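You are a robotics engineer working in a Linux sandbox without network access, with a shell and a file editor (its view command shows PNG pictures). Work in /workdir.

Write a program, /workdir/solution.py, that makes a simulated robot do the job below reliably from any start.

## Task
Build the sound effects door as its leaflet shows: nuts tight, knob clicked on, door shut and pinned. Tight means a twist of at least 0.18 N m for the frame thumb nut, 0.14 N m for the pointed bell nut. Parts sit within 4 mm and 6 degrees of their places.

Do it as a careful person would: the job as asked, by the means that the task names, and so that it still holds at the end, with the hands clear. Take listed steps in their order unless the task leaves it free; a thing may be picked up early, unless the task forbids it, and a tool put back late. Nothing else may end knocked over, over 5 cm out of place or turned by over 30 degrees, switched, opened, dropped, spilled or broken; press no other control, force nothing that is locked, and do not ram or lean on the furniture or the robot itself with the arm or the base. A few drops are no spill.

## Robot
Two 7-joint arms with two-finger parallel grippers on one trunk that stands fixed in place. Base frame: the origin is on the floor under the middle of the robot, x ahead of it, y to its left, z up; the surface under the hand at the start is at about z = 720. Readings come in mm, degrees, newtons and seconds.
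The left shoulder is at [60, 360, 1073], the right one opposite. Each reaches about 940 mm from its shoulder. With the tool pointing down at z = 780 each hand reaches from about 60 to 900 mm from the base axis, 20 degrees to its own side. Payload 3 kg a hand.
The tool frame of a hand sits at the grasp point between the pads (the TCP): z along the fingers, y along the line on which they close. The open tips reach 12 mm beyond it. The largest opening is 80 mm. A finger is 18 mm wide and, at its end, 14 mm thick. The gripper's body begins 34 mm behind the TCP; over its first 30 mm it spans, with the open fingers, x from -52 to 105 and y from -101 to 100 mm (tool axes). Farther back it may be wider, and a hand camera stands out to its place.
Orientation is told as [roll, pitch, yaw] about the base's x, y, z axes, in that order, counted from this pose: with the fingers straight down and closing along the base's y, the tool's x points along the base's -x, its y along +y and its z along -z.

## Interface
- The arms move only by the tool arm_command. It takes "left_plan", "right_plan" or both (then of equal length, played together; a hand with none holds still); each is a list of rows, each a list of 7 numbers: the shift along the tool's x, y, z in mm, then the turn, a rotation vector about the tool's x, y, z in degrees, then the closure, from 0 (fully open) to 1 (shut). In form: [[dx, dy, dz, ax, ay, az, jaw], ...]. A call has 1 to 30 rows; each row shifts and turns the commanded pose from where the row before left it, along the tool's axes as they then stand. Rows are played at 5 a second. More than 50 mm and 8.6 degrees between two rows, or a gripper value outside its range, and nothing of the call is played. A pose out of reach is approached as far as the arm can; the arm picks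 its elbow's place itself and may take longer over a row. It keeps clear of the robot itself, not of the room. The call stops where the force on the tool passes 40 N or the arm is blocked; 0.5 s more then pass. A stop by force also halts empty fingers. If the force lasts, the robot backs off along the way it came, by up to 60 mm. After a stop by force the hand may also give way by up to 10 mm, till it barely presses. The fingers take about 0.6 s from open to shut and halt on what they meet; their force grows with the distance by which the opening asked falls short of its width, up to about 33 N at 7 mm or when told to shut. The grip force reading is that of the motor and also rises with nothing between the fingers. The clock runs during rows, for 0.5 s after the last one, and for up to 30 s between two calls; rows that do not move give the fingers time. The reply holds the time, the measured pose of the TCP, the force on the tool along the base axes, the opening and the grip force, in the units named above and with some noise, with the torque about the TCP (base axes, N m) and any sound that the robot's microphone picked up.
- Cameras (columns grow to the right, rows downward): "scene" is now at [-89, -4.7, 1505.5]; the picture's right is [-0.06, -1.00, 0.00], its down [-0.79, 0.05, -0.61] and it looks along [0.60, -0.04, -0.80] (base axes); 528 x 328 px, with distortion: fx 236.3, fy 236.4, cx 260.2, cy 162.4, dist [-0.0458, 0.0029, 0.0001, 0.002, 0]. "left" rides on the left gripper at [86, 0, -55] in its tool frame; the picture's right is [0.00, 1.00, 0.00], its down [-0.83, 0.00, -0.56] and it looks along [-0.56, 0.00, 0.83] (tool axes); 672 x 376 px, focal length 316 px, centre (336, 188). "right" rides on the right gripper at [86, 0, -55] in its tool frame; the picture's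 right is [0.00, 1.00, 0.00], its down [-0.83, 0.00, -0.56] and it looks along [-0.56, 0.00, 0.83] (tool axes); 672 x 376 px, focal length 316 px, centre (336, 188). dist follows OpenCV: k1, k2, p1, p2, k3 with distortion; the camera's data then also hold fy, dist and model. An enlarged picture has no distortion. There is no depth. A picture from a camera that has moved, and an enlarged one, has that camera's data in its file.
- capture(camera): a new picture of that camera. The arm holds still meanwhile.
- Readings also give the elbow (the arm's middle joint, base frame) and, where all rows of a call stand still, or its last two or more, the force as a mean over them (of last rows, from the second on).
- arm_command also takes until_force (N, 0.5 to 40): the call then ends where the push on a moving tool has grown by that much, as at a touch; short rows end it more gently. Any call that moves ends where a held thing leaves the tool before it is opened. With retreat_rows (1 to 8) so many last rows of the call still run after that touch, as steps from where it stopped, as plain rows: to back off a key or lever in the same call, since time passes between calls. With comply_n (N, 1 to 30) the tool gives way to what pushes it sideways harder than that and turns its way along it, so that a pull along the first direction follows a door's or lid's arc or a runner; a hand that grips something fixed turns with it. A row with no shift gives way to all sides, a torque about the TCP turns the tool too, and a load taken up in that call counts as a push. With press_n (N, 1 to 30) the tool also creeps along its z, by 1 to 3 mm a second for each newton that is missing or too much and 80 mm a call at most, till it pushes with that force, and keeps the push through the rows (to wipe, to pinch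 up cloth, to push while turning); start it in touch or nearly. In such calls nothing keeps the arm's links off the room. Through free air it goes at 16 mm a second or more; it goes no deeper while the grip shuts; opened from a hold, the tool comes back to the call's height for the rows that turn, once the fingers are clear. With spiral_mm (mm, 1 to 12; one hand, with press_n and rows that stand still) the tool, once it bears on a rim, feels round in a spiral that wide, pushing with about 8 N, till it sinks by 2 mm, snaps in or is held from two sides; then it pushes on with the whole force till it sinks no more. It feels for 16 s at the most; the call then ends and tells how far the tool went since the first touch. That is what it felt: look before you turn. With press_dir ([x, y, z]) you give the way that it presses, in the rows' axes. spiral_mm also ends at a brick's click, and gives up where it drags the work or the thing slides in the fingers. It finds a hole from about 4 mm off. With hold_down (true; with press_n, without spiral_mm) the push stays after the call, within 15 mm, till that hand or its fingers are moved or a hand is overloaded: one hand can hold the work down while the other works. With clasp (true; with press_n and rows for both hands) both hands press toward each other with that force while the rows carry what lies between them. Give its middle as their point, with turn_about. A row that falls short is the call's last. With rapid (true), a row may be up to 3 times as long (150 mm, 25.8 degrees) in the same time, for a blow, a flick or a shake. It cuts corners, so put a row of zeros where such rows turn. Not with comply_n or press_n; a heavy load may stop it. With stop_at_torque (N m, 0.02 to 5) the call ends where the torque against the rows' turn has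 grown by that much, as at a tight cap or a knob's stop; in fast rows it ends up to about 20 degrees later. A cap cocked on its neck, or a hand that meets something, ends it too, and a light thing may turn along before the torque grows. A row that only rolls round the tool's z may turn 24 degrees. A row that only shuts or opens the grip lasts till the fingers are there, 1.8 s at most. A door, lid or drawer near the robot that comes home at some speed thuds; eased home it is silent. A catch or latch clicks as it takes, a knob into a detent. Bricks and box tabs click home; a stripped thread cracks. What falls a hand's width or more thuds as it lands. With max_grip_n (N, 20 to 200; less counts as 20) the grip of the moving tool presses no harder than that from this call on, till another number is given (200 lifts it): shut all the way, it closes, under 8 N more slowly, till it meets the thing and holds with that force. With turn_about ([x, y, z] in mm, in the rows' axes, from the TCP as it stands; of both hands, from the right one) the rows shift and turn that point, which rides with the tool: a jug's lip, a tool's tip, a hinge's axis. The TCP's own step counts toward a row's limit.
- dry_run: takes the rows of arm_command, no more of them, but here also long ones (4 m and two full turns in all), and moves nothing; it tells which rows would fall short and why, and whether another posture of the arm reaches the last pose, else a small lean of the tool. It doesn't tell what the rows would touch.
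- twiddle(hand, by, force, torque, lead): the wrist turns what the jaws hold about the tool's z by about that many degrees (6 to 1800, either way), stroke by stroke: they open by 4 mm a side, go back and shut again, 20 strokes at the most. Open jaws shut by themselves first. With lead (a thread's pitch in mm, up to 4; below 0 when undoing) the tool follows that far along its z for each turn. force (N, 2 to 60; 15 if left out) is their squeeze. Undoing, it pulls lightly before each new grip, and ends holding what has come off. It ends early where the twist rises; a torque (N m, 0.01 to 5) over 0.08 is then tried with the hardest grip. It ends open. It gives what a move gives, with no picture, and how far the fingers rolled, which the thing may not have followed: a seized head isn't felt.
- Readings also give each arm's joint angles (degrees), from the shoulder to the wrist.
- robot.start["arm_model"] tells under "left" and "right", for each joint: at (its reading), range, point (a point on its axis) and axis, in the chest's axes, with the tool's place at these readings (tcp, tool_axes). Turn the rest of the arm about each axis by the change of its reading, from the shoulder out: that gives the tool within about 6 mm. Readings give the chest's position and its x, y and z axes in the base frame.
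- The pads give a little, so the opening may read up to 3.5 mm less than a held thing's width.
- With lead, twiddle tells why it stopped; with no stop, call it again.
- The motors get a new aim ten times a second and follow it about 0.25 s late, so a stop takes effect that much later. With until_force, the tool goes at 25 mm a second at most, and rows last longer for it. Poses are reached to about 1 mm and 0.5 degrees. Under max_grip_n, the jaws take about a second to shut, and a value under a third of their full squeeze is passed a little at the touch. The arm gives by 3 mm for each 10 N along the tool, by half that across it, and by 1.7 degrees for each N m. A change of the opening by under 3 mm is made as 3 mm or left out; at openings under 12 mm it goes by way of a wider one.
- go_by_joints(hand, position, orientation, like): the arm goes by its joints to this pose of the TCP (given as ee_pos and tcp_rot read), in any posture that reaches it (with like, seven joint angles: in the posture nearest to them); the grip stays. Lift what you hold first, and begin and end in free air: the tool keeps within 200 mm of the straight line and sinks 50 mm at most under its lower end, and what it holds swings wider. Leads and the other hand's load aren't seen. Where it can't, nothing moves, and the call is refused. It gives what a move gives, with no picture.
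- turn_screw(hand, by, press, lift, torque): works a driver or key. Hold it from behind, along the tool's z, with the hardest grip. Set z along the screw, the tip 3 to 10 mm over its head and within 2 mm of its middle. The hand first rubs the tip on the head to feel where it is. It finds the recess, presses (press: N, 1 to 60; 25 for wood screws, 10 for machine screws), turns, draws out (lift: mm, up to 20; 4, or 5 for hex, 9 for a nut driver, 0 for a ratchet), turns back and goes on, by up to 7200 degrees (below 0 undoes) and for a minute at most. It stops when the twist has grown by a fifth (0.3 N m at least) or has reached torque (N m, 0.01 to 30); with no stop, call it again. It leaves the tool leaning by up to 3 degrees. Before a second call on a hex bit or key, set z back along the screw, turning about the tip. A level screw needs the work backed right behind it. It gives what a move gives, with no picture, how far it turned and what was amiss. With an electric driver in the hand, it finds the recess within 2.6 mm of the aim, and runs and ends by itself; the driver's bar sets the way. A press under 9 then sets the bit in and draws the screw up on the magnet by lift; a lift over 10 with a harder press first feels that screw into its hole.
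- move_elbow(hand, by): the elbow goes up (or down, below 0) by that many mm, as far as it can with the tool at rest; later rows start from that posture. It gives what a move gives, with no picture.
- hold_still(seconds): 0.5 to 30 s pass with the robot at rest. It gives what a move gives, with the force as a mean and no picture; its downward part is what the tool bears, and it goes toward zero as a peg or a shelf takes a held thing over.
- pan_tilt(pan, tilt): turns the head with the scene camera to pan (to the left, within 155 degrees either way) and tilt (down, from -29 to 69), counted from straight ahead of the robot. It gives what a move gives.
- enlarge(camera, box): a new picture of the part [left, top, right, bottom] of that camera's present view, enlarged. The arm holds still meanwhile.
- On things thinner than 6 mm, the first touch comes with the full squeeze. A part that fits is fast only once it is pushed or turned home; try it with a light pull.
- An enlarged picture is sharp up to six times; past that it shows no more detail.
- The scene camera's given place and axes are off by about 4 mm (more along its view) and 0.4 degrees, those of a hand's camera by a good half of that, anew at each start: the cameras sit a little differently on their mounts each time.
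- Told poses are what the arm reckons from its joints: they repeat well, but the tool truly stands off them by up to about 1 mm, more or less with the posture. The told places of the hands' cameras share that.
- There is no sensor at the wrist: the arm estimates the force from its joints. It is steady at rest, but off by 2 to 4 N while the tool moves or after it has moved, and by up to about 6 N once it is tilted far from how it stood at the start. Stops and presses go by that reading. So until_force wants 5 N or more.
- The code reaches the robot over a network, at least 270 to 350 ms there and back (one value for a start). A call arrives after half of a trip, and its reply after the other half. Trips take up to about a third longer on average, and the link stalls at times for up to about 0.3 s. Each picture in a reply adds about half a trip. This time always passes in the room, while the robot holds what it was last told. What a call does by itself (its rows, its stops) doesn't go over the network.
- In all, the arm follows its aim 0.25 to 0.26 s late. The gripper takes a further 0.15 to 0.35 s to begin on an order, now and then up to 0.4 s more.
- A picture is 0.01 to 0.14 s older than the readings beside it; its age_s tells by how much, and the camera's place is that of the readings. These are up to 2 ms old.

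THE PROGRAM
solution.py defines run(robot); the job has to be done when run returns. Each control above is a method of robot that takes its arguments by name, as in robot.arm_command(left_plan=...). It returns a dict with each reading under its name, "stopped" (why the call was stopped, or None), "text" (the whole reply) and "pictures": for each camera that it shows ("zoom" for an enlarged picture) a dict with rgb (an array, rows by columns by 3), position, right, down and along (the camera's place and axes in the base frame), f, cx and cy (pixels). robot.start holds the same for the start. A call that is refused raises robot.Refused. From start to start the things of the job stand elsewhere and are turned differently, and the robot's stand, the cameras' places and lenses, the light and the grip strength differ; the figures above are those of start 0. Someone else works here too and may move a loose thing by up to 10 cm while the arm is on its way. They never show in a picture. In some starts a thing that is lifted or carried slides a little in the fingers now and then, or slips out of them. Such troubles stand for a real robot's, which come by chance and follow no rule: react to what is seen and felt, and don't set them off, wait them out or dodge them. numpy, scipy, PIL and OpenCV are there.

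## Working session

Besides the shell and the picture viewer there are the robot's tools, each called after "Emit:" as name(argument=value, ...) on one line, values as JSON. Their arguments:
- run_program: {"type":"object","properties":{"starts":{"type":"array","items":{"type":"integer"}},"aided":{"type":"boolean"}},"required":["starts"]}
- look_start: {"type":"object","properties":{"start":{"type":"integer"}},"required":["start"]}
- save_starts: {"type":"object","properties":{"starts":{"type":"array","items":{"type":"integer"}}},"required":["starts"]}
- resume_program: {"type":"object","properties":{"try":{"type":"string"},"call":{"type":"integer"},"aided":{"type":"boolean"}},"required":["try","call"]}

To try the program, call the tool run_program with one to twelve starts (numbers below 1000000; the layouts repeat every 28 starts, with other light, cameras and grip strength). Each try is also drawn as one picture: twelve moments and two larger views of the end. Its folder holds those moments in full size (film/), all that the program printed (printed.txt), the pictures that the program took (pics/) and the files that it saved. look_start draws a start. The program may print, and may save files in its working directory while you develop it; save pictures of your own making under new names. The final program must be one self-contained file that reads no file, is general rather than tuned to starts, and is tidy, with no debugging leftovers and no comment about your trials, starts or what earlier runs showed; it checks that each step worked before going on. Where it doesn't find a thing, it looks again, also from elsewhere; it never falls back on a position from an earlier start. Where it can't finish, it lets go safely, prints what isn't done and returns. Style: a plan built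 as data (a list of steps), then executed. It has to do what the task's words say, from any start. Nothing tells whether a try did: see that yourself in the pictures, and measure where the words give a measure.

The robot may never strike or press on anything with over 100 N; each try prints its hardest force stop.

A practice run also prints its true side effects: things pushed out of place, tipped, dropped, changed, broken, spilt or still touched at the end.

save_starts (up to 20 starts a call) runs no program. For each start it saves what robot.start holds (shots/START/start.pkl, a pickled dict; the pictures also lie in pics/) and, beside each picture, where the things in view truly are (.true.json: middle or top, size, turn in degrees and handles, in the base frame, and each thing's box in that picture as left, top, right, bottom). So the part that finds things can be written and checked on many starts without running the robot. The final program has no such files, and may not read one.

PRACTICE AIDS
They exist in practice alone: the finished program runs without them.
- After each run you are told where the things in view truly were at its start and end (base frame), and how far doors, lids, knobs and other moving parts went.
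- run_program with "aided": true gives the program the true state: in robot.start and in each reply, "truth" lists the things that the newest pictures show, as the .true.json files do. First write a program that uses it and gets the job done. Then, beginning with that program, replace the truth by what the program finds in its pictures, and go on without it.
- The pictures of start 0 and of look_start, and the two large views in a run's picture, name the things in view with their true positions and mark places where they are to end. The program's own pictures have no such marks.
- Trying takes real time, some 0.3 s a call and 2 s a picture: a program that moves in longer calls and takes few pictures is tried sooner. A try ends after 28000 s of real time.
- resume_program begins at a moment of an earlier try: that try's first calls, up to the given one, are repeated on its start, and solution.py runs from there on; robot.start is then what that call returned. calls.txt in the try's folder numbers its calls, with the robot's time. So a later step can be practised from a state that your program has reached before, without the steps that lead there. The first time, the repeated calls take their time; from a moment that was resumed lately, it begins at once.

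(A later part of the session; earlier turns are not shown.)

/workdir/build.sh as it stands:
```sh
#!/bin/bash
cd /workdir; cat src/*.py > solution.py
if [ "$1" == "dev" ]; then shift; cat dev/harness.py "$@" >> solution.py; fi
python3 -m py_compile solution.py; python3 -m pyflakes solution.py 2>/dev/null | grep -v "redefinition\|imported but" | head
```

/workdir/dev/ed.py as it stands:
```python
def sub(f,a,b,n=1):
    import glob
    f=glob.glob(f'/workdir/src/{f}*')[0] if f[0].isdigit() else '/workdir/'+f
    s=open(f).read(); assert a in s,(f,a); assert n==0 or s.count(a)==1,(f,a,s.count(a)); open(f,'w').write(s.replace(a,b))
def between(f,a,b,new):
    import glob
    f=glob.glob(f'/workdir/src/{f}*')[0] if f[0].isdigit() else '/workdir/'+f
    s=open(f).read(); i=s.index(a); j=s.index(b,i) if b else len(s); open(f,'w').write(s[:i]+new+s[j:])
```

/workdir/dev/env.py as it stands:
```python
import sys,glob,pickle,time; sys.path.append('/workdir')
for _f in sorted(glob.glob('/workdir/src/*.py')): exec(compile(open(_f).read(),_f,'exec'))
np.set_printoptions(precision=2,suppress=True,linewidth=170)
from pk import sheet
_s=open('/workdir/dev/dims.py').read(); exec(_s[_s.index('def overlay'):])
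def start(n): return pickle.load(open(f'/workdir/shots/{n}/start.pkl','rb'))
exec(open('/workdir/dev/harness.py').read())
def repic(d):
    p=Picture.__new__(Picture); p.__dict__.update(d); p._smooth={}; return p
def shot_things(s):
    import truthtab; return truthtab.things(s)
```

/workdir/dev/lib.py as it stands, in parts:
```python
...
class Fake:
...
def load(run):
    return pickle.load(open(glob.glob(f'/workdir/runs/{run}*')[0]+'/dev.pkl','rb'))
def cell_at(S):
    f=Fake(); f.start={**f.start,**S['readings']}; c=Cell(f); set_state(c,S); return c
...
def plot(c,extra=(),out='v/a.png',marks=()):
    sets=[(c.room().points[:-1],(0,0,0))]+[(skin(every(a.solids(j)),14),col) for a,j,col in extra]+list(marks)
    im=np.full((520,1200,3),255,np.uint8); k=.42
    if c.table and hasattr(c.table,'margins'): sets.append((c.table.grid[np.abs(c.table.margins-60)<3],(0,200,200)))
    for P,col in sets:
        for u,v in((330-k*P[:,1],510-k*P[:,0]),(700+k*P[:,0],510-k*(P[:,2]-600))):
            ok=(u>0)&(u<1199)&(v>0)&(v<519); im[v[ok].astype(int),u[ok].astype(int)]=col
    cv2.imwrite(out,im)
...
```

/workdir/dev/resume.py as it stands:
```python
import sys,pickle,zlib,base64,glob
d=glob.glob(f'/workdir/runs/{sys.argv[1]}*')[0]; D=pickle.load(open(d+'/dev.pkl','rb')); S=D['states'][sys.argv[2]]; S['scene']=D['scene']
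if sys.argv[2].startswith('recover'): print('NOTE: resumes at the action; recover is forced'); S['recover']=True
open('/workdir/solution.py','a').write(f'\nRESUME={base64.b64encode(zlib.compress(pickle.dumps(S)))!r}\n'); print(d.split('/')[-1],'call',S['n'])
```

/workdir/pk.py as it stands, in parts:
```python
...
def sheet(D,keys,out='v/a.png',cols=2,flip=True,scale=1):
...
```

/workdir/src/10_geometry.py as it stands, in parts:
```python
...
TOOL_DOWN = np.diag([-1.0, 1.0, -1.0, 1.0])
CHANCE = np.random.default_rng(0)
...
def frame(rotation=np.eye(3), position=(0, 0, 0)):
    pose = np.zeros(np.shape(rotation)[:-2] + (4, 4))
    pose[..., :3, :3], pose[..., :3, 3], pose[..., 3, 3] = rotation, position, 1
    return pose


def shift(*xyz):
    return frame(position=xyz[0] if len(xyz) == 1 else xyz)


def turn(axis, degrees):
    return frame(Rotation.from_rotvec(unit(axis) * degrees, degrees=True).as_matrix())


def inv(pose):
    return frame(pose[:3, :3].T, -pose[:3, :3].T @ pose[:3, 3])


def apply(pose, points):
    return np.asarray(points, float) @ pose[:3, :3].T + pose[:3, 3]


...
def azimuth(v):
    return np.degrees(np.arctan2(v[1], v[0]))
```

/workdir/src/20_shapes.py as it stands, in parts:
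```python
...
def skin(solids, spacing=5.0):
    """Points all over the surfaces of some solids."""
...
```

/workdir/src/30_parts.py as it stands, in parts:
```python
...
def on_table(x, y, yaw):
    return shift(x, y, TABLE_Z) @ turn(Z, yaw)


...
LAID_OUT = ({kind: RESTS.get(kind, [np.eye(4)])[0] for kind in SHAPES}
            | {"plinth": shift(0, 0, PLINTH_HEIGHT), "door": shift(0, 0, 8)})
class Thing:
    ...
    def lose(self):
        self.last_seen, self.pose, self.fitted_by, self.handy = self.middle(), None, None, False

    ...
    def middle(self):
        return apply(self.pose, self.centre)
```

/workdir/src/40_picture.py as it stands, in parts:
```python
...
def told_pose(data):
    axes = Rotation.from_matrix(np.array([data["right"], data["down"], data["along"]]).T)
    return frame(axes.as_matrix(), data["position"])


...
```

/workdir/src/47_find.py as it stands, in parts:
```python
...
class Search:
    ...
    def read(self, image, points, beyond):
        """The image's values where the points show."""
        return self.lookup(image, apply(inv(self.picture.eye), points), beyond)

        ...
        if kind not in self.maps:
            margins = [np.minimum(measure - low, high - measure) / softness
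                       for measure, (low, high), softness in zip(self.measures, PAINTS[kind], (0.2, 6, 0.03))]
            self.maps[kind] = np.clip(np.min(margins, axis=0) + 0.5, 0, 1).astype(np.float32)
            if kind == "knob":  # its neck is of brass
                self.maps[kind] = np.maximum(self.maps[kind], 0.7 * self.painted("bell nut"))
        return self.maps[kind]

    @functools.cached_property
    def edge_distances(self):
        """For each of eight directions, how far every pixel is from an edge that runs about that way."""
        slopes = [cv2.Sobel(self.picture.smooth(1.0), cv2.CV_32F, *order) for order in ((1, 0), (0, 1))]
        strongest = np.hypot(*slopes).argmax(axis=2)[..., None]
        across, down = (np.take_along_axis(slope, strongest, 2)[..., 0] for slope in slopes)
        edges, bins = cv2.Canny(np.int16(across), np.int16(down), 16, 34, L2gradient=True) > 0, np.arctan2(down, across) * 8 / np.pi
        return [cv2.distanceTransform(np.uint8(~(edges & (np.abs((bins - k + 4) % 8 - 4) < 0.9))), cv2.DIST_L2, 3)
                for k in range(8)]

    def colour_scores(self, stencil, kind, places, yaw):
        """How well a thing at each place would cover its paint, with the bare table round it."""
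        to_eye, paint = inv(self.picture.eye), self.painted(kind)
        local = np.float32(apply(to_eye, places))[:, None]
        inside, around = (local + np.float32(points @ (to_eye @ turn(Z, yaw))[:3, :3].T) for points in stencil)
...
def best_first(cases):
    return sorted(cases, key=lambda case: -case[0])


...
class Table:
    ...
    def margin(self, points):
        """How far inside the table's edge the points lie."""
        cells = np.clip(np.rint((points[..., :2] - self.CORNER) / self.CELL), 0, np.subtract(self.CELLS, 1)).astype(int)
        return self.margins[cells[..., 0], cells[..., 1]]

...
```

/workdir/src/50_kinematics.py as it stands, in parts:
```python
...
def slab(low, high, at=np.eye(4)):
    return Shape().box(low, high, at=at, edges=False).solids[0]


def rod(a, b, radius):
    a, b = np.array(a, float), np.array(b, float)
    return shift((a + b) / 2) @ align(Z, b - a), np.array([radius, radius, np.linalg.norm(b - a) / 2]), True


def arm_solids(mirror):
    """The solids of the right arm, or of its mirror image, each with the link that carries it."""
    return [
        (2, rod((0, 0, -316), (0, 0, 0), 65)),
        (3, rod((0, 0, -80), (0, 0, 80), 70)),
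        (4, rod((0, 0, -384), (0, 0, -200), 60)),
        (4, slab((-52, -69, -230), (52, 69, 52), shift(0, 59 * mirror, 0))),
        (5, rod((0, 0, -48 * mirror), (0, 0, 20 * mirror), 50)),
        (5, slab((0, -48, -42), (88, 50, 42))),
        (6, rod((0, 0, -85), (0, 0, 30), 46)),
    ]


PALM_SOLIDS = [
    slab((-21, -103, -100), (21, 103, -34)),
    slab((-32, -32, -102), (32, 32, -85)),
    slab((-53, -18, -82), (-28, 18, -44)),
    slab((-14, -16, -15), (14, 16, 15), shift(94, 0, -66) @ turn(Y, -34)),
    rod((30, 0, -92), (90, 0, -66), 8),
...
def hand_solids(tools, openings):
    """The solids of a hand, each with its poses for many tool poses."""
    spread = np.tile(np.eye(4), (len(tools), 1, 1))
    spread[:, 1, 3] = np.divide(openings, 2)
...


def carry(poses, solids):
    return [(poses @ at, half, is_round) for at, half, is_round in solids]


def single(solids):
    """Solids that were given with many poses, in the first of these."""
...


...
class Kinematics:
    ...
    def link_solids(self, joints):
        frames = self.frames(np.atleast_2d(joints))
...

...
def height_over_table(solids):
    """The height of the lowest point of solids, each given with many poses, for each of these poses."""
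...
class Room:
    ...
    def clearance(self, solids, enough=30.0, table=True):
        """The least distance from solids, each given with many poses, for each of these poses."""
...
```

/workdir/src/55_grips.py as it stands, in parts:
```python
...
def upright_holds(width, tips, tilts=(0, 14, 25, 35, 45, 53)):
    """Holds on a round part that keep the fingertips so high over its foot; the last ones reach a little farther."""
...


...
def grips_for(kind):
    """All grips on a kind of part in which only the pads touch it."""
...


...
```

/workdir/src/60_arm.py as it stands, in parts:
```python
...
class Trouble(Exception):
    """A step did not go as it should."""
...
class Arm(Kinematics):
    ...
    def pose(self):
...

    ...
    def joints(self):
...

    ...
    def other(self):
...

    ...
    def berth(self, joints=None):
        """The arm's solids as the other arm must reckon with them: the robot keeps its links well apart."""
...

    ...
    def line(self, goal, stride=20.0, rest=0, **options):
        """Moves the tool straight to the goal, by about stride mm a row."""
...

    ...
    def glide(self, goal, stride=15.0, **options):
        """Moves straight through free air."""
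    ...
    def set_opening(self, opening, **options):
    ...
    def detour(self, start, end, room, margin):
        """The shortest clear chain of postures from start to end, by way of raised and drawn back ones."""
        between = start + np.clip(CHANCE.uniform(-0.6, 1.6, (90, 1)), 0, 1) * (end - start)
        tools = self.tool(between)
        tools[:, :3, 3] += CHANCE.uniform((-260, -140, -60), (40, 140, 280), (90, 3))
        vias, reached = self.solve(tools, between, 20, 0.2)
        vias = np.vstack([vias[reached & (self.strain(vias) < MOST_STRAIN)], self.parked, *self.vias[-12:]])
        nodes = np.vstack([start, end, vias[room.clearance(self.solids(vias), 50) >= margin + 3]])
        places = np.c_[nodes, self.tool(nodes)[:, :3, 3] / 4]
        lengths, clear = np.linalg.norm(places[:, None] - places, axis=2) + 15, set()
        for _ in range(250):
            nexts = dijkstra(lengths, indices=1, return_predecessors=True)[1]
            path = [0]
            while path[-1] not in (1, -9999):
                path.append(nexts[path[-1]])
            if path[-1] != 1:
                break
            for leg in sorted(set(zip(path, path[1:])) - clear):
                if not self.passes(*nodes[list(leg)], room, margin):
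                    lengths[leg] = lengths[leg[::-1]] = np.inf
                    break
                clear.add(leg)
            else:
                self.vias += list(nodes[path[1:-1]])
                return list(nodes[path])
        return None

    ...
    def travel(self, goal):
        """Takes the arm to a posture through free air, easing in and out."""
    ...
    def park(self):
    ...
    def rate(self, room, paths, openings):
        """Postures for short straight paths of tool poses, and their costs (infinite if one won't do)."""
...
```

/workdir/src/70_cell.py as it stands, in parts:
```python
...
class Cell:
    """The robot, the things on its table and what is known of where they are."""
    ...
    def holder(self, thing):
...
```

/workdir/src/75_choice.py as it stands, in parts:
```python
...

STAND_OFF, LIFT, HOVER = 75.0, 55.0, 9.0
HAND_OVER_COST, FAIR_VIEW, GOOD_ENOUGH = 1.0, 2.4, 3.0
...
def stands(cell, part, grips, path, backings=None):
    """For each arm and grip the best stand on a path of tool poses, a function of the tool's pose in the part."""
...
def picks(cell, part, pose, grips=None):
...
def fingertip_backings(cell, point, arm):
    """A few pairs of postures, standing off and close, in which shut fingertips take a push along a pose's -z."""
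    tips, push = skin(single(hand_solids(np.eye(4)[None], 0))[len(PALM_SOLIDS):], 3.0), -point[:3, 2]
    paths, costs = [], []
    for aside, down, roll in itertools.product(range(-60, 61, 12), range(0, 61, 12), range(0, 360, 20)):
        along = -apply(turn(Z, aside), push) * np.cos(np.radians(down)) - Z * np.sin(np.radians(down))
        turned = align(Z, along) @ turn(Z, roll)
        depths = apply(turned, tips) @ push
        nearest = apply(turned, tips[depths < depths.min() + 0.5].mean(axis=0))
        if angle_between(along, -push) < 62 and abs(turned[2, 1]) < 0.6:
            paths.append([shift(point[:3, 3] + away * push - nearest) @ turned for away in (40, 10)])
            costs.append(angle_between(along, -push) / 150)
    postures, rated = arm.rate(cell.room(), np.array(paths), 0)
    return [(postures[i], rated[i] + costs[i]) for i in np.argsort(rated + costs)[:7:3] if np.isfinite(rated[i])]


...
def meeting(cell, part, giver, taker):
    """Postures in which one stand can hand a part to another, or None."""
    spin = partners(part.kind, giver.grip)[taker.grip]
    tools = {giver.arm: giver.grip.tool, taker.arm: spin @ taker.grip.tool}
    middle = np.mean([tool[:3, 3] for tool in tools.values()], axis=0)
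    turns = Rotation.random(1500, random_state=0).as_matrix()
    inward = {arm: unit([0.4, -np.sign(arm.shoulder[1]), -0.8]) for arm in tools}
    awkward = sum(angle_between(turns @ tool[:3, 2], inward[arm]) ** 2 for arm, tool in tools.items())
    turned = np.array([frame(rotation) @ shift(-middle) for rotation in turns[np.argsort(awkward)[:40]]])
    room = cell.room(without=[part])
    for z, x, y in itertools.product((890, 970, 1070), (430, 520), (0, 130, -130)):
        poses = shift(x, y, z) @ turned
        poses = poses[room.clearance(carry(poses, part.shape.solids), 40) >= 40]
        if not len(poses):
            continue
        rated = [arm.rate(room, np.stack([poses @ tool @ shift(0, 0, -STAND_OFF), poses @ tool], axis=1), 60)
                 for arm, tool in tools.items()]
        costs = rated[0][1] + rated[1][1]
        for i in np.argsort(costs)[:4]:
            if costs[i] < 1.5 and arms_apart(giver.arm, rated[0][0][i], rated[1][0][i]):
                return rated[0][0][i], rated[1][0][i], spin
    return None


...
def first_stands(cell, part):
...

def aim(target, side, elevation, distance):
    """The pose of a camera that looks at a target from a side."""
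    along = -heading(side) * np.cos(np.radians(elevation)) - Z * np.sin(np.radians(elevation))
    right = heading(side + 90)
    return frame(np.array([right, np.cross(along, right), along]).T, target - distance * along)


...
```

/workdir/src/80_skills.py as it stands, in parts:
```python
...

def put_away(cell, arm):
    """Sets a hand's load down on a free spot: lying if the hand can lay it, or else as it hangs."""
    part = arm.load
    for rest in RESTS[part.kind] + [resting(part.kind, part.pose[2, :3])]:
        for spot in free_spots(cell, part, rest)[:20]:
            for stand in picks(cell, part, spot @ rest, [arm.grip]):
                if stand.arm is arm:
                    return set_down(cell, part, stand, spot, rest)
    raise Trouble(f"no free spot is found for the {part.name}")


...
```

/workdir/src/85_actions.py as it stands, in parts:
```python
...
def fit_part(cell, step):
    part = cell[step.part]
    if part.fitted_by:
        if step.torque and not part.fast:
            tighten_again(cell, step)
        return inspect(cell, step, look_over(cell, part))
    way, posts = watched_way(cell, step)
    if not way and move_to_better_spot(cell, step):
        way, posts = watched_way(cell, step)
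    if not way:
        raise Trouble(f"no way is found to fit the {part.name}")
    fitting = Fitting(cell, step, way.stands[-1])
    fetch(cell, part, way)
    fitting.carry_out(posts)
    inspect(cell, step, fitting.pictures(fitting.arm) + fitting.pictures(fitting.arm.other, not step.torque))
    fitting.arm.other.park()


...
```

View /workdir/v/a.png

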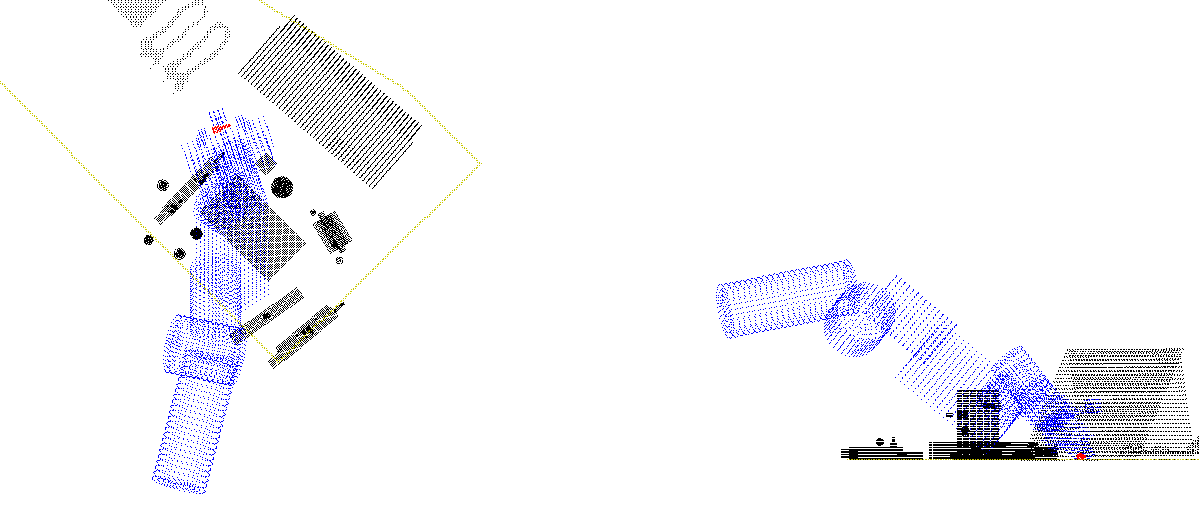

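```bash
cd /workdir; cat > /tmp/k2.py <<'EOF'
exec(open('/workdir/dev/lib.py').read())
# overlay the link model on a scene picture
D=load('027_start3'); I={}
f=D['finds'][0]; c=cell_at(f['state']); 
for n in (0,13):
    s=start(n); fk=Fake(); fk.start=s; c=Cell(fk); d=s['pictures']['scene']; 
    print(n,[a.joints.round() for a in c.arms])
import glob
print(sorted(glob.glob('/workdir/runs/026_start4/*'))[:10],sorted(glob.glob('/workdir/runs/026_start4/film/*')))
EOF
python3 /tmp/k2.py | cut -c1-900; sed -n 20,27p runs/026_start4/log.txt | cut -c1-200
```

```text
0 [array([  -6.,    7.,   -5., -125.,    1.,  132.,  -12.]), array([   5.,   -2.,    3., -128.,    0.,  126.,    7.])]
13 [array([  -5.,   -3.,   -4., -135.,   -0.,  132.,   -8.]), array([  18.,   -8.,    6., -133.,    1.,  125.,   23.])]
['/workdir/runs/026_start4/calls.txt', '/workdir/runs/026_start4/dev.pkl', '/workdir/runs/026_start4/film', '/workdir/runs/026_start4/film.png', '/workdir/runs/026_start4/log.txt', '/workdir/runs/026_start4/pics', '/workdir/runs/026_start4/printed.txt', '/workdir/runs/026_start4/solution.py'] ['/workdir/runs/026_start4/film/00_0s.png', '/workdir/runs/026_start4/film/01_64s.png', '/workdir/runs/026_start4/film/02_97s.png', '/workdir/runs/026_start4/film/03_148s.png', '/workdir/runs/026_start4/film/04_208s.png', '/workdir/runs/026_start4/film/05_300s.png', '/workdir/runs/026_start4/film/06_378s.png', '/workdir/runs/026_start4/film/07_526s.png', '/workdir/runs/026_start4/film/08_740s.png', '/workdir/runs/026_start4/film/09_1132s.png', '/workdir/runs/026_start4/film/10_1257s.png', '/workdir/runs/026_start4/film/11_1476s.png']
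  [43] f19 left dome 0.77/0.00 [767.1 113.7 729.3] [768.0, 114.0, 729.0] yaw -109.0 tilt 0
lenses [0.1 0.5 -0.4 -0.0 -0.1 -0.1] [2.4 -0.3 1.8 0.2 -0.4 0.2] [-5.7 -3.9 -6.3 -0.0 0.5 -0.2] clutter 2272
  fetch pin l90 1.9
  [59] m0 l2 pin 0.81 [0.0 0.4 1.2 -0.3 -0.0 0.0] 
  [65] m1 l2 pin* 0.89 
  [69] m2 l2 pin* 0.97 [1.3 0.2 -1.2 0.2 2.1 -0.7] 
  [71] arm_command left F=[0.4, 0.1, 2.2] z=736.2 w=40.9 stopped=stopped in row 6 (left hand): the force on the tool changed by as much as was asked; the commanded pose now li
  [75] m3 l2 pin 0.80 [0.0 3.1 0.6 -1.1 1.1 90.0] 
```

```bash
cd /workdir; cat > /tmp/e.py <<'EOF'
exec(open('/workdir/dev/ed.py').read())
sub('50','''        (4, slab((-52, -69, -230), (52, 69, 52), shift(0, 59 * mirror, 0))),
''','''        (4, slab((-52, -69, -230), (52, 69, 0), shift(0, 59 * mirror, 0))),
        (4, rod((0, -10 * mirror, 0), (0, 128 * mirror, 0), 53)),
''')
EOF
python3 /tmp/e.py; cat > /tmp/k2.py <<'EOF'
exec(open('/workdir/dev/lib.py').read())
I={}
for n in (0,13):
    s=start(n); fk=Fake(); fk.start=s; c=Cell(fk); d=s['pictures']['scene']
    im=cv2.resize(d['rgb'],None,fx=2,fy=2,interpolation=cv2.INTER_CUBIC); eye=told_pose(d)
    K=np.array([[d['f'],0,d['cx']],[0,d['fy'],d['cy']],[0,0,1]])
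    for a in c.arms:
        for k in (3,4):
            P=skin(single(a.link_solids(a.joints))[k:k+1],6.)
            uv=cv2.projectPoints(apply(inv(eye),P),np.zeros(3),np.zeros(3),K,np.array(d['dist']))[0][:,0]*2+.5
            cv2.polylines(im,[cv2.convexHull(np.int32(uv))],True,(255,0,0) if k==3 else (0,255,0),1)
    I[n]=dict(rgb=im[:420])
sheet(I,list(I),'v/a.png',1,True,1)
EOF
python3 /tmp/k2.py
```

```text
(no output)
```

View /workdir/v/a.png

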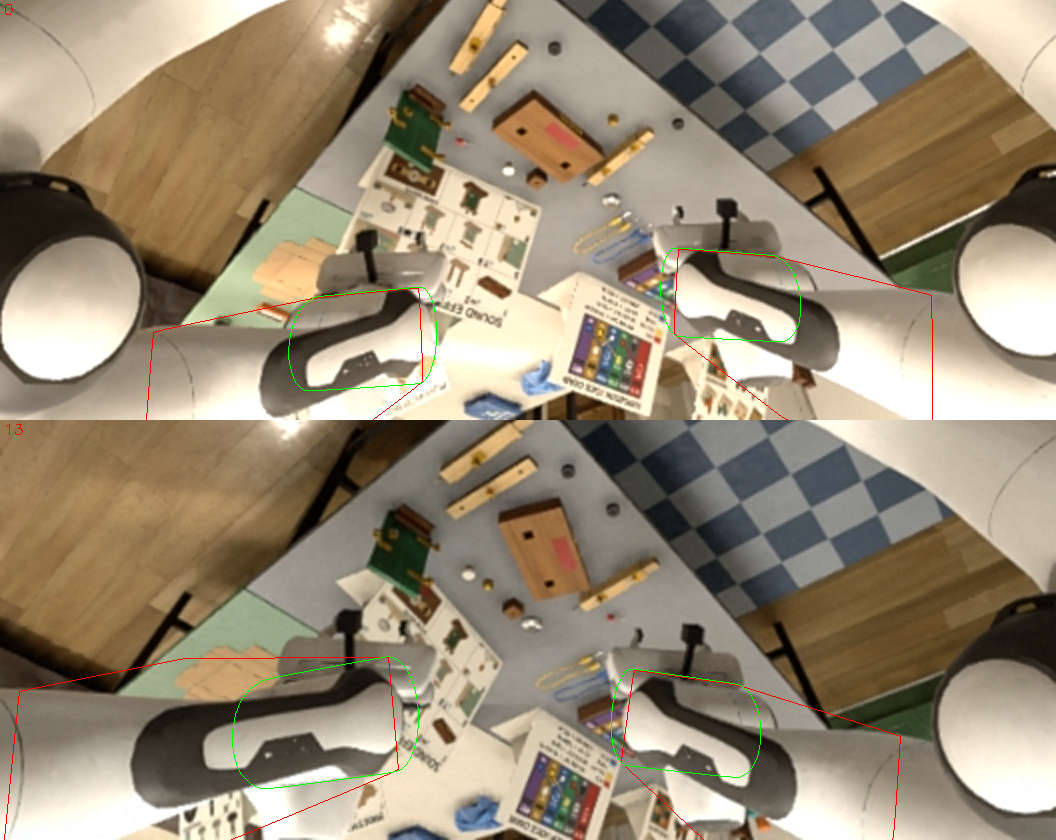

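```bash
cd /workdir; cat > /tmp/e.py <<'EOF'
exec(open('/workdir/dev/ed.py').read())
sub('75','''    for z, x, y in itertools.product((890, 970, 1070), (430, 520), (0, 130, -130)):
        poses = shift(x, y, z) @ turned
''','''    places = np.array([(x, y, z) for z in (890, 970, 1070) for x in (430, 520) for y in (0, 130, -130)])
    for place in places[np.argsort(cell.table.margin(places) < 70, kind="stable")]:
        poses = shift(place) @ turned
''')
sub('60','''        places = np.c_[nodes, self.tool(nodes)[:, :3, 3] / 4]
        lengths, clear = np.linalg.norm(places[:, None] - places, axis=2) + 15, set()
''','''        points, clear = self.tool(nodes)[:, :3, 3], set()
        places, tolls = np.c_[nodes, points / 4], 8 + 50 * (bool(self.load) and self.cell.table.margin(points) < 50)
        lengths = np.linalg.norm(places[:, None] - places, axis=2) + np.reshape(tolls, (-1, 1)) + tolls
''')
sub('60','''"""The shortest clear chain of postures from start to end, by way of raised and drawn back ones."""''','''"""The shortest clear chain of postures from start to end; a load should stay over the table."""''')
sub('75','''def aim(target''','''def sweep_paths(cell, part, room):
    """Paths of shut fingertips that come down behind a part and push it over free ground, with their costs."""
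    hand, points = skin(single(hand_solids(np.eye(4)[None], 0)), 3.0), part.points()
    low, high, outward = points[:, 2].min(), points[:, 2].max(), azimuth(part.middle())
    for push in (heading(side) for side in CHANCE.uniform(0, 30) + np.arange(0, 360, 30)):
        slides = np.array([shift(length * push + 3 * Z) @ part.pose for length in np.linspace(0, SWEEP, 8)[1:]])
        goal = part.middle() + SWEEP * push
        if room.clearance(carry(slides, part.shape.solids), 3, False).min() < 2 or cell.table.margin(goal) < 60:
            continue
        cost = np.hypot(goal[0] - 480, goal[1] / 2) / 40 - min(room.tree.query(goal)[0], 120) / 30
        for tilt, aside, roll in itertools.product((5, 30, 50), (0, 45, -45), range(0, 360, 90)):
            turned = turn(Z, outward + aside) @ turn(Y, -tilt) @ TOOL_DOWN @ turn(Z, roll)
            tool = shift(*part.middle()[:2], low + 4 - apply(turned, hand)[:, 2].min()) @ turned
            tips = apply(tool, hand)
            tips = tips[tips[:, 2] < high + 3]
            ahead = points[np.abs((points - part.middle()) @ np.cross(Z, push)) < 30]
            behind = shift(((ahead @ push).min() - (tips @ push).max() - 6) * push) @ tool
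            moves = (LIFT * Z, 0 * Z, SWEEP * push, (SWEEP - 8) * push + LIFT * Z)
            yield [shift(move) @ behind for move in moves], cost + tilt / 100


def best_sweep(cell, part):
    """The arm that can best push a part to where it may be gripped, and its postures; or None."""
    cases = []
    for arm in cell.arms:
        room = cell.room(arm.other.berth(arm.other.parked), without=[part])
        found = list(sweep_paths(cell, part, room))
        if found:
            postures, rated = arm.rate(room, np.array([path for path, _ in found]), 0)
            rated += [cost for _, cost in found]
            cases += [(-rated[i], arm, postures[i]) for i in np.flatnonzero(np.isfinite(rated))]
    return best_first(cases)[0][1:] if cases else None


def aim(target''')
sub('75','STAND_OFF, LIFT, HOVER = 75.0, 55.0, 9.0','STAND_OFF, LIFT, HOVER, SWEEP = 75.0, 55.0, 9.0, 80.0')
sub('80','''def put_away(cell, arm):''','''def sweep_clear(cell, part):
    """Pushes a part that no hand can grip towards open ground; it has to be found anew afterwards."""
    found = best_sweep(cell, part)
    if not found:
        raise Trouble(f"no hand reaches the {part.name}")
    arm, postures = found
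    above, behind, pushed, away = arm.tool(postures)
    arm.other.park()
    arm.set_opening(0)
    arm.travel(postures[0])
    if not arm.line(behind, 4, until_force=7)["stopped"]:
        arm.line(pushed, 4, until_force=8)
    moved = (arm.pose[:3, 3] - behind[:3, 3]) * (1, 1, 0)
    arm.glide(shift(away[:3, 3] - pushed[:3, 3]) @ arm.pose, 8)
    part.pose = shift(moved) @ part.pose
    arm.park()
    part.lose()


def put_away(cell, arm):''')
sub('85','''    if not way:
        raise Trouble(f"no way is found to fit the {part.name}")
''','''    if not way:
        if not cell.holder(part):
            sweep_clear(cell, part)
        raise Trouble(f"the {part.name} cannot be fitted from where it is")
''')
sub('85','''f"the {part.name} cannot be fitted from where it is"''','''f"no way was found to fit the {part.name}"''')
EOF
python3 /tmp/e.py; cat > /tmp/k.py <<'EOF'
exec(open('/workdir/dev/lib.py').read())
for run,name in(('027_start10','dome'),('027_start9','hinge post')):
    D=load(run); c=cell_at(D['states']['end']); part=c[name]; t=time.process_time()
    print(len(first_stands(c,part))); r=best_sweep(c,part); print(time.process_time()-t)
    if r: arm,J=r; T=arm.tool(J); print(part.middle(),arm.side,T[:,:3,3].round(),T[0,:3,2].round(2)); plot(c,[(arm,J[1],B)],marks=[(part.points(),Rd),(part.points()+T[2,:3,3]-T[1,:3,3],G)],out=f'v/{name[0]}.png')
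cv2.imwrite('v/a.png',np.vstack([cv2.imread('v/d.png'),cv2.imread('v/h.png')]))
EOF
python3 /tmp/k.py; python3 dev/fake.py 4 | cut -c1-300
```

```text
0
3.579819731
0
1.635314545
[878.17 503.09 735.01] left [[911. 563. 836.]
 [911. 563. 781.]
 [873. 493. 781.]
 [877. 500. 836.]] [ 0.74 -0.2  -0.64]
4 MOVE pin l90 2.2 | MOVE dome l14 3.5 58s[ WARN:0@5.965] global loadsave.cpp:275 findDecoder imread_('v/d.png'): can't open/read file: check file path/integrity
Traceback (most recent call last):
  File "/tmp/k.py", line 6, in <module>
    cv2.imwrite('v/a.png',np.vstack([cv2.imread('v/d.png'),cv2.imread('v/h.png')]))
                          ~~~~~~~~~^^^^^^^^^^^^^^^^^^^^^^^^^^^^^^^^^^^^^^^^^^^^^^^
ValueError: all the input arrays must have same number of dimensions, but the array at index 0 has 2 dimension(s) and the array at index 1 has 3 dimension(s)
```

View /workdir/v/a.png

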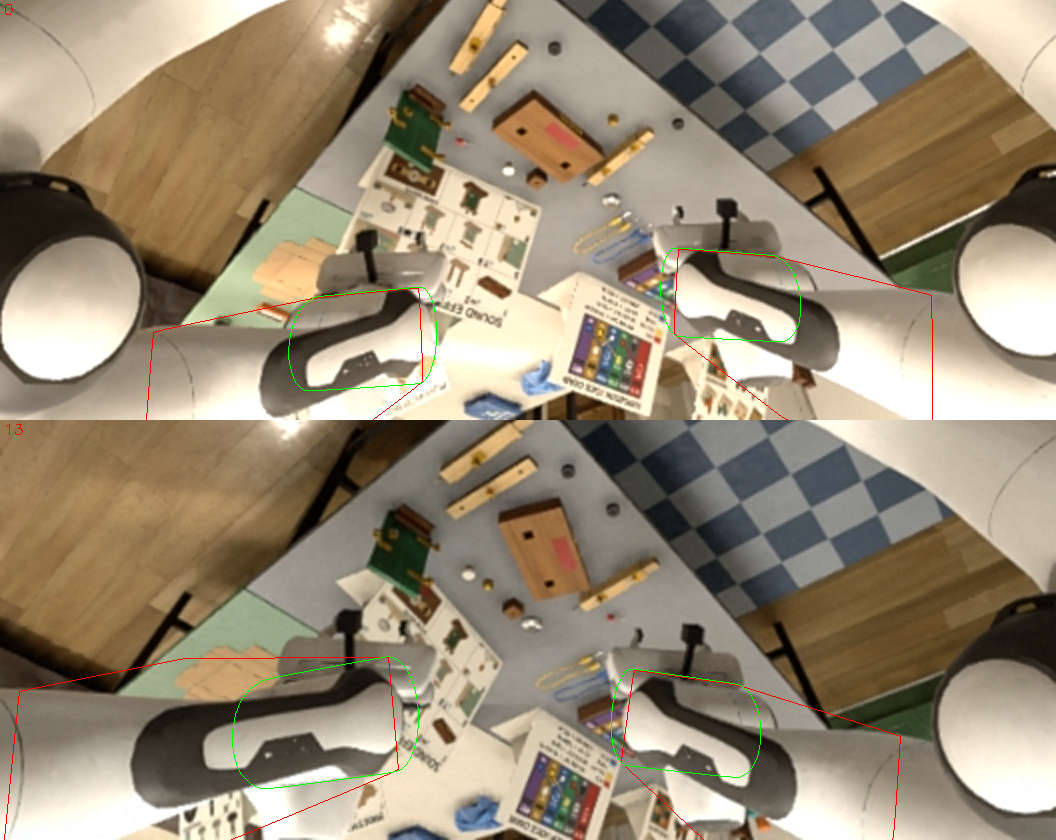

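```bash
cd /workdir; cat > /tmp/e.py <<'EOF'
exec(open('/workdir/dev/ed.py').read())
between('75','def sweep_paths(','def best_sweep(','''def sweep_paths(cell, part, room, outward):
    """Paths of shut fingertips that come down behind a part and push it over free ground, with their costs."""
    points, middle = part.points(), part.middle()
    leans = itertools.product((5, 25, 40, 55), (0, 25, -25, 50, -50), (0, 90, 180, 270))
    tools = [turn(Z, outward + aside) @ turn(Y, -tilt) @ TOOL_DOWN @ turn(Z, roll)
             for tilt, aside, roll in leans if tilt < 30 or roll % 180 == 0]
    for push in (heading(side) for side in CHANCE.uniform(0, 30) + np.arange(0, 360, 30)):
        slides = np.array([shift(length * push + 3 * Z) @ part.pose for length in np.linspace(0, SWEEP, 8)[1:]])
        goal, moves = middle + SWEEP * push, (LIFT * Z, 0 * Z, SWEEP * push, (SWEEP - 8) * push + LIFT * Z)
        if room.clearance(carry(slides, part.shape.solids), 3, False).min() < 2 or cell.table.margin(goal) < 60:
            continue
        cost = np.hypot(goal[0] - 480, goal[1] / 2) / 40 - min(room.tree.query(goal)[0], 120) / 30
        rear = (points[np.abs((points - middle) @ np.cross(Z, push)) < 30] @ push).min()
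        for tool in tools:
            tool = shift(*middle[:2], points[:, 2].min() + 4 - apply(tool, shut_fingers())[:, 2].min()) @ tool
            tips = apply(tool, shut_fingers())
            behind = shift((rear - 6 - (tips[tips[:, 2] < points[:, 2].max() + 5] @ push).max()) * push) @ tool
            yield [shift(move) @ behind for move in moves], cost + 1 + tool[2, 2]


''')
sub('75','list(sweep_paths(cell, part, room))','list(sweep_paths(cell, part, room, azimuth(part.middle() - arm.shoulder)))')
sub('75','''    tips, push = skin(single(hand_solids(np.eye(4)[None], 0))[len(PALM_SOLIDS):], 3.0), -point[:3, 2]
''','''    tips, push = shut_fingers(), -point[:3, 2]
''')
sub('50','''def carry(poses, solids):''','''@functools.cache
def shut_fingers():
    """Points on the shut fingers, in the tool's frame."""
    return skin(single(hand_solids(np.eye(4)[None], 0))[len(PALM_SOLIDS):], 3.0)


def carry(poses, solids):''')
EOF
python3 /tmp/e.py; python3 /tmp/k.py
```

```text
0
3.240220196
0
1.0606802899999996
[878.17 503.09 735.01] left [[905. 552. 794.]
 [905. 552. 739.]
 [866. 482. 739.]
 [870. 489. 794.]] [ 0.63  0.11 -0.77][ WARN:0@4.917] global loadsave.cpp:275 findDecoder imread_('v/d.png'): can't open/read file: check file path/integrity
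Traceback (most recent call last):
  File "/tmp/k.py", line 6, in <module>
    cv2.imwrite('v/a.png',np.vstack([cv2.imread('v/d.png'),cv2.imread('v/h.png')]))
                          ~~~~~~~~~^^^^^^^^^^^^^^^^^^^^^^^^^^^^^^^^^^^^^^^^^^^^^^^
ValueError: all the input arrays must have same number of dimensions, but the array at index 0 has 2 dimension(s) and the array at index 1 has 3 dimension(s)
```

```bash
cd /workdir; cat > /tmp/k3.py <<'EOF'
exec(open('/workdir/dev/lib.py').read())
D=load('027_start10'); c=cell_at(D['states']['end']); part=c['dome']; pose=part.pose
f=lambda L:[f'{s.arm.side[0]}{s.grip.tilt:.0f}:{s.cost:.1f}' for s in sorted(L,key=lambda s:s.cost)[:6]]
for back,up in((75,0),(50,0),(35,0),(25,0),(25,55),(40,40)):
    print(back,up,f(stands(c,part,grips_for('dome'),lambda tool:[shift(0,0,up)@pose@tool@shift(0,0,-back),pose@tool,shift(0,0,LIFT)@pose@tool])))
arm=c.arms[1]; room=c.room(without=[part])
for g in grips_for('dome'):
  if g.fits and 24<g.tilt<46:
    for a in (260,270):
        T=pose@turn(Z,a)@g.tool; P=np.array([T@shift(0,0,-75),T@shift(0,0,-35),T,shift(0,0,55)@T]); J,s=arm.postures(P); J=J[range(4),s.argmin(axis=1)]
        print(g.tilt.round(),a,s.min(axis=1).round(1),room.clearance(hand_solids(P,g.opening),25,False).round(),room.clearance(arm.link_solids(J),60).round(),height_over_table(hand_solids(P,g.opening)).round(1))
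EOF
python3 /tmp/k3.py
```

```text
75 0 []
50 0 []
35 0 []
25 0 []
25 55 []
40 40 []
25.0 260 [0.2 0.2 0.2 0.2] [25. 23.  4. 25.] [48. 17. -5. 26.] [70.  33.7  2.  57. ]
25.0 270 [0.2 0.2 0.2 0.2] [25. 17.  4. 25.] [60. 30.  3. 37.] [70.  33.7  2.  57. ]
25.0 260 [0.1 0.2 0.2 0.2] [25. 23.  9. 25.] [46. 17. -7. 24.] [70.  33.7  2.  57. ]
25.0 270 [0.2 0.2 0.2 0.2] [25. 17.  9. 25.] [60. 30.  3. 36.] [70.  33.7  2.  57. ]
35.0 260 [0.2 0.2 0.2 0.2] [25. 19. -5. 25.] [60. 49. 25. 50.] [63.4 30.7  2.  57. ]
35.0 270 [0.2 0.2 0.2 0.2] [25. 13. -5. 25.] [60. 60. 35. 60.] [63.4 30.7  2.  57. ]
35.0 260 [0.2 0.2 0.2 0.2] [25. 19.  3. 25.] [60. 49. 25. 50.] [60.  27.3 -1.4 53.6]
35.0 270 [0.2 0.2 0.3 0.2] [25. 13.  3. 25.] [60. 60. 35. 60.] [60.  27.3 -1.4 53.6]
45.0 260 [0.2 0.2 0.2 0.2] [ 25.   8. -12.  25.] [60. 60. 51. 60.] [55.  26.8  2.  57. ]
45.0 270 [0.2 0.2 0.3 0.2] [25.  8. -9. 25.] [46. 50. 54. 60.] [55.  26.8  2.  57. ]
45.0 260 [0.2 0.2 0.3 0.2] [25. 14. -2. 15.] [60. 60. 51. 60.] [ 33.3   5.  -19.7  35.3]
45.0 270 [0.2 0.2 0.3 0.2] [16.  8. -3. 24.] [46. 50. 54. 60.] [ 33.3   5.  -19.7  35.3]
45.0 260 [0.2 0.2 0.2 0.2] [ 25.  10. -12.  25.] [60. 60. 55. 60.] [55.  26.8  2.  57. ]
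45.0 270 [0.2 0.2 0.3 0.2] [22.  3. -6. 25.] [42. 46. 50. 60.] [55.  26.8  2.  57. ]
45.0 260 [0.2 0.2 0.2 0.2] [25. 10. -3. 22.] [60. 60. 55. 60.] [ 33.3   5.  -19.7  35.3]
45.0 270 [0.2 0.2 0.3 0.2] [12.  3. -3. 25.] [42. 46. 50. 60.] [ 33.3   5.  -19.7  35.3]
```

```bash
cd /workdir; cat > /tmp/k3.py <<'EOF'
exec(open('/workdir/dev/lib.py').read())
D=load('027_start10'); c=cell_at(D['states']['end']); part=c['dome']; pose=part.pose
f=lambda L:[f'{s.arm.side[0]}{s.grip.tilt:.0f}:{s.cost:.1f}' for s in sorted(L,key=lambda s:s.cost)[:6]]
print(f(picks(c,part,pose,upright_holds(50,2.0,(30,)))))
for SWEEP in (80,80,50,50,35):
    r=best_sweep(c,part); print(SWEEP,r and (r[0].side,r[0].tool(r[1])[:,:3,3].round().tolist()))
# how often is a part unpickable round the finished frame?
import collections
rng=np.random.default_rng(1); n=collections.Counter(); SWEEP=80
for k in range(40):
    p=c['plinth'].pose[:2,3]+rng.normal(0,150,2); part.pose=on_table(*p,0)@LAID_OUT['dome']
    if c.table.margin(part.middle())<25 or c.room(without=[part]).clearance(carry(part.pose[None],part.shape.solids),3,False)[0]<1: continue
    if picks(c,part,part.pose): n['pick']+=1; continue
    SWEEP=80; a=best_sweep(c,part); SWEEP=45; b=best_sweep(c,part); print(p.round(),bool(a),bool(b)); n['no']+=1
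print(n)
EOF
python3 /tmp/k3.py
```

```text
[]
80 None
80 None
50 None
50 None
35 None
[ 891. -168.] False False
[711.  -4.] False False
Counter({'pick': 14, 'no': 2})
```

```bash
cd /workdir; grep -n "^==\|Trouble\|DROP" runs/027_start9/log.txt | cut -c1-150 | head -8; ./build.sh dev; python3 dev/resume.py 027_start9 "$(grep -o '== recover [0-9]*' runs/027_start9/log.txt | sed -n 2p | cut -c4-)"
```

```text
29:== fit hinge post call 74 t=192 cpu=53
34:[84] DROP hinge post row 9 at [661.1 161.4 972.8] w 0.0
35:[84] Trouble with the step 'stand the hinge post in its socket': the left arm was stopped: the held thing left the tool.
36:== recover 84 call 84 t=220 cpu=55
50:[126] Trouble with the step 'stand the hinge post in its socket': no way is found to fit the hinge post.
51:== recover 126 call 126 t=395 cpu=168
53:[137] Trouble with the step 'stand the hinge post in its socket': no way is found to fit the hinge post.
54:== recover 137 call 137 t=408 cpu=169
NOTE: resumes at the action; recover is forced
027_start9 call 126
```

Emit:
resume_program(try="027_start9", call=126, aided=true)

```text
start 9: the program ran to its end; ended at 2125 s after 579 calls; force stops 0; side effects: none; picture: runs/028_start9/film.png
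truly, at the start (base frame, mm): door plinth middle [615.0, 107.0, 740.0], turned -132.0 degrees; hinge post middle [739.0, 263.0, 741.0], turned -148.0 degrees; latch post middle [437.0, -67.0, 745.0], turned -147.0 degrees; small door middle [593.0, -198.0, 806.0], turned -129.0 degrees; lintel middle [505.0, -18.0, 746.0], turned -40.0 degrees; bell dome middle [711.0, -22.0, 729.0], turned 85.0 degrees; locking pin middle [820.0, 117.0, 727.0], turned -42.0 degrees; china door knob middle [578.0, 259.0, 733.0], turned -62.0 degrees; frame thumb nut middle [506.0, 173.0, 727.0], turned -78.0 degrees; frame thumb nut middle [531.0, 221.0, 727.0], turned 167.0 degrees; pointed bell nut middle [473.0, -213.0, 731.0], turned 133.0 degrees; slotted door rest middle [602.0, -204.0, 732.0], turned -129.0 degrees; door leaflet middle [911.0, -141.0, 853.0], turned -130.0 degrees; pin block middle [788.0, 46.0, 735.0], turned -135.0 degrees
truly, at the end (base frame, mm): door plinth middle [615.0, 107.0, 740.0], turned -132.0 degrees; hinge post middle [668.0, 153.0, 842.0], turned -132.0 degrees; latch post middle [575.0, 55.0, 842.0], turned -132.0 degrees; small door middle [611.0, 108.0, 842.0], turned -132.0 degrees; lintel middle [627.0, 97.0, 951.0], turned 49.0 degrees; bell dome middle [626.0, 97.0, 957.0], turned -145.0 degrees; china door knob middle [584.0, 94.0, 821.0], turned -132.0 degrees; frame thumb nut middle [673.0, 148.0, 950.0], turned 6.0 degrees; frame thumb nut middle [580.0, 44.0, 951.0], turned -122.0 degrees; pointed bell nut middle [627.0, 97.0, 978.0], turned 117.0 degrees
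[176] Trouble with the step 'stand the hinge post in its socket': no way was found to fit the hinge post.
[273] Trouble with the step 'stand the latch post in its socket': the latch post does not go in.
[307] Trouble with the step 'stand the latch post in its socket': the latch post does not go in.
[331] Trouble with the step 'stand the latch post in its socket': the right arm was stopped: stopped in row 1 (right hand): the held thing left the to
[592] Trouble with the step 'put the dome on': the right arm was stopped: stopped in row 16 (right hand): the held thing left the tool; the commanded 
[705] The door is built, shut and pinned.
```

```bash
cd /workdir; sed -n 1,95p runs/028_start9/log.txt | cut -c1-230
```

```text
[126] Trouble with the step 'stand the hinge post in its socket': resumed.
== recover 126 call 126 t=396 cpu=1
  [137] m0 s1 plinth 0.99 
== fit hinge post call 137 t=404 cpu=3
  [140] arm_command left F=[0.0, -0.8, -0.8] z=750.7 w=0.0 stopped=stopped in row 14 (left hand): the force on the tool changed by as much as was asked; the commanded pose now l
[142] Trouble with the step 'stand the hinge post in its socket': no way was found to fit the hinge post.
== recover 142 call 142 t=434 cpu=5
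  [152] m1 s1 plinth 1.00 
  [162] f0 scene hinge post 0.98/0.71 [882.3 507.4 728.9] [886.0, 505.0, 734.0] yaw 93.0 tilt 90
  [165] f1 left hinge post 0.94/0.72 [877.0 504.3 736.0] [886.0, 505.0, 734.0] yaw 93.0 tilt 90
  [168] f2 left hinge post 0.94/0.73 [878.2 505.4 735.1] [886.0, 505.0, 734.0] yaw 93.0 tilt 90
  [168] x0 EXAMINE hinge post 0.94 rest [877.4 504.4 735.0] up [ 1. -0. -0.] | rival 0.73 rest [893.0 496.7 733.4] up [-1. -0.  0.] | true [886.0, 505.0, 734.0] yaw 93.0 tilt 90 9s
[176] Trouble with the step 'stand the hinge post in its socket': no way was found to fit the hinge post.
== recover 176 call 176 t=510 cpu=25
  [186] m2 s1 plinth 1.00 
  [196] f3 scene hinge post 0.99/0.70 [873.2 447.3 732.5] [881.0, 450.0, 734.0] yaw 116.0 tilt 90
  [199] f4 left hinge post 0.91/0.60 [873.3 446.6 734.8] [881.0, 450.0, 734.0] yaw 116.0 tilt 90
  [201] f5 left hinge post 0.97/0.80 [873.0 447.7 735.1] [881.0, 450.0, 734.0] yaw 116.0 tilt 90
  [201] x1 EXAMINE hinge post 0.93 rest [873.2 446.7 734.9] up [ 1. -0.  0.] | rival 0.72 rest [872.9 440.4 733.3] up [-1.  0.  0.] | true [881.0, 450.0, 734.0] yaw 116.0 tilt 90 8s
  fetch hinge post l112@74>r45@153 2.3
  [204] m3 l1 hinge post 0.91 [0.2 1.1 0.5 0.0 -0.0 -0.0] 
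  [209] m4 l1 hinge post* 0.97 [-0.9 -0.1 -0.5 0.6 -1.4 0.5] 
  [212] m5 l1 hinge post* 0.99 
  [215] m6 r1 hinge post* 0.84 
  [222] m7 r1 hinge post* 0.90 
  [228] m8 r2 hinge post* 0.97 
  [239] m9 r6 hinge post* 0.94 
  [241] arm_command right F=[1.0, -3.6, 4.2] z=914.0 w=28.1 stopped=
  height 0.2
  [247] m10 r4 hinge post 0.95 
  seat error [-0.1 0.0 -0.1 0.0 0.0 -0.4] [668.0, 153.0, 842.0] yaw -132.0 tilt 0
== fit latch post call 248 t=656 cpu=49
  fetch latch post r90@151 0.4
  [251] m11 r1 latch post 0.86 
  [256] m12 r1 latch post* 0.90 
  [261] m13 r2 latch post* 0.91 
  [270] m14 r5 latch post* 0.94 
  [272] arm_command right F=[-0.8, -3.2, -0.5] z=921.3 w=36.6 stopped=stopped in row 15 (right hand): the force on the tool changed by as much as was asked; the commanded pose now 
  height 10.6
[273] Trouble with the step 'stand the latch post in its socket': the latch post does not go in.
== recover 273 call 273 t=714 cpu=55
  [275] m15 r1 latch post* 0.89 
  [289] m16 s1 plinth 1.00 [-0.0 -0.3 -1.0 -0.0 0.1 0.0] 
  fetch latch post r90@151 0.3
  [296] m17 r2 latch post* 0.89 [-0.7 -0.1 0.7 0.1 4.3 0.1] 
  [304] m18 r5 latch post* 0.94 
  [306] arm_command right F=[1.9, -3.3, 2.6] z=940.3 w=36.6 stopped=stopped in row 8 (right hand): the force on the tool changed by as much as was asked; the commanded pose now l
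  height 28.7
[307] Trouble with the step 'stand the latch post in its socket': the latch post does not go in.
== recover 307 call 307 t=788 cpu=69
  [309] m19 r1 latch post* 0.83 
  [323] m20 s1 plinth 0.99 [-0.0 0.7 -1.1 0.0 0.0 0.3] 
  fetch latch post r90@151 0.3
  [329] m21 r2 latch post* 0.91 
  [331] arm_command right F=[1.1, -3.3, 1.3] z=985.5 w=0.0 stopped=stopped in row 1 (right hand): the held thing left the tool; the commanded pose is now the measured one
[331] Trouble with the step 'stand the latch post in its socket': the right arm was stopped: stopped in row 1 (right hand): the held thing left the tool; the commanded pose is now the measured one.
== recover 331 call 331 t=843 cpu=81
  [346] m22 s1 plinth 0.95 
  [350] m23 l2 latch post 0.91 
  [352] m24 l2 latch post 0.91 
  seat error [0.0 -0.2 0.2 -0.0 -0.0 0.6] [574.0, 56.0, 842.0] yaw -132.0 tilt 0
== fit door call 352 t=876 cpu=83
  fetch door r0@150 0.2
  [356] m25 r1 door 0.85 
  [361] m26 r1 door* 0.83 
  [365] m27 r2 door* 0.87 
  [377] m28 r9 door* 0.88 
  [379] arm_command right F=[-2.0, 0.8, 4.8] z=913.4 w=11.9 stopped=
  height 0.0
  [388] m29 r6 door 0.89 [-0.2 0.3 -1.7 -0.0 0.9 0.1] 
  seat error [-0.8 1.8 -0.2 -0.1 0.4 1.7] [610.0, 108.0, 841.0] yaw -132.0 tilt 90
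== fit knob call 389 t=948 cpu=89
  fetch knob l53 1.4
  [395] m30 l2 knob 1.00 [-0.8 -1.0 0.1 -0.0 -0.0 -0.0] 
  [401] m31 l2 knob* 0.98 [-0.6 -0.0 -1.1 0.0 -0.6 0.0] 
  [405] m32 l2 knob* 0.88 
  [415] m33 l6 knob* 0.91 
  height 1.2
  [428] arm_command left F=[-17.2, 9.4, 3.6] z=822.7 w=25.7 stopped= heard: snap
  [436] m34 l4 knob 0.98 | plinth 0.59 
  seat error [-0.0 -0.2 0.2 0.0 -0.4 130.2] [584.0, 93.0, 820.0] yaw -132.0 tilt 90
== shut door call 438 t=1046 cpu=98
== fit pin call 438 t=1046 cpu=98
  fetch pin r90 0.7
  [444] m35 r2 pin 0.81 [0.1 0.4 -1.5 1.2 0.0 -0.0] 
  [450] m36 r2 pin* 0.94 [1.1 -0.1 -0.4 0.0 -1.7 -0.3] 
  [455] m37 r2 pin* 0.81 
  [461] m38 r4 pin* 0.82 [1.5 -0.0 -1.1 0.0 0.9 0.0] 
  [463] arm_command right F=[2.5, -4.3, 2.3] z=890.5 w=12.9 stopped=
  height 19.7
  [464] arm_command right F=[2.6, -4.9, 1.9] z=890.7 w=12.9 stopped=
  [471] m39 r4 pin 0.88 
  seat error [-0.1 0.2 0.2 -0.0 -1.0 -90.0] [562.0, 66.0, 858.0] yaw 18.0 tilt 1
== fit lintel call 472 t=1112 cpu=103
  fetch lintel l0 0.8
```

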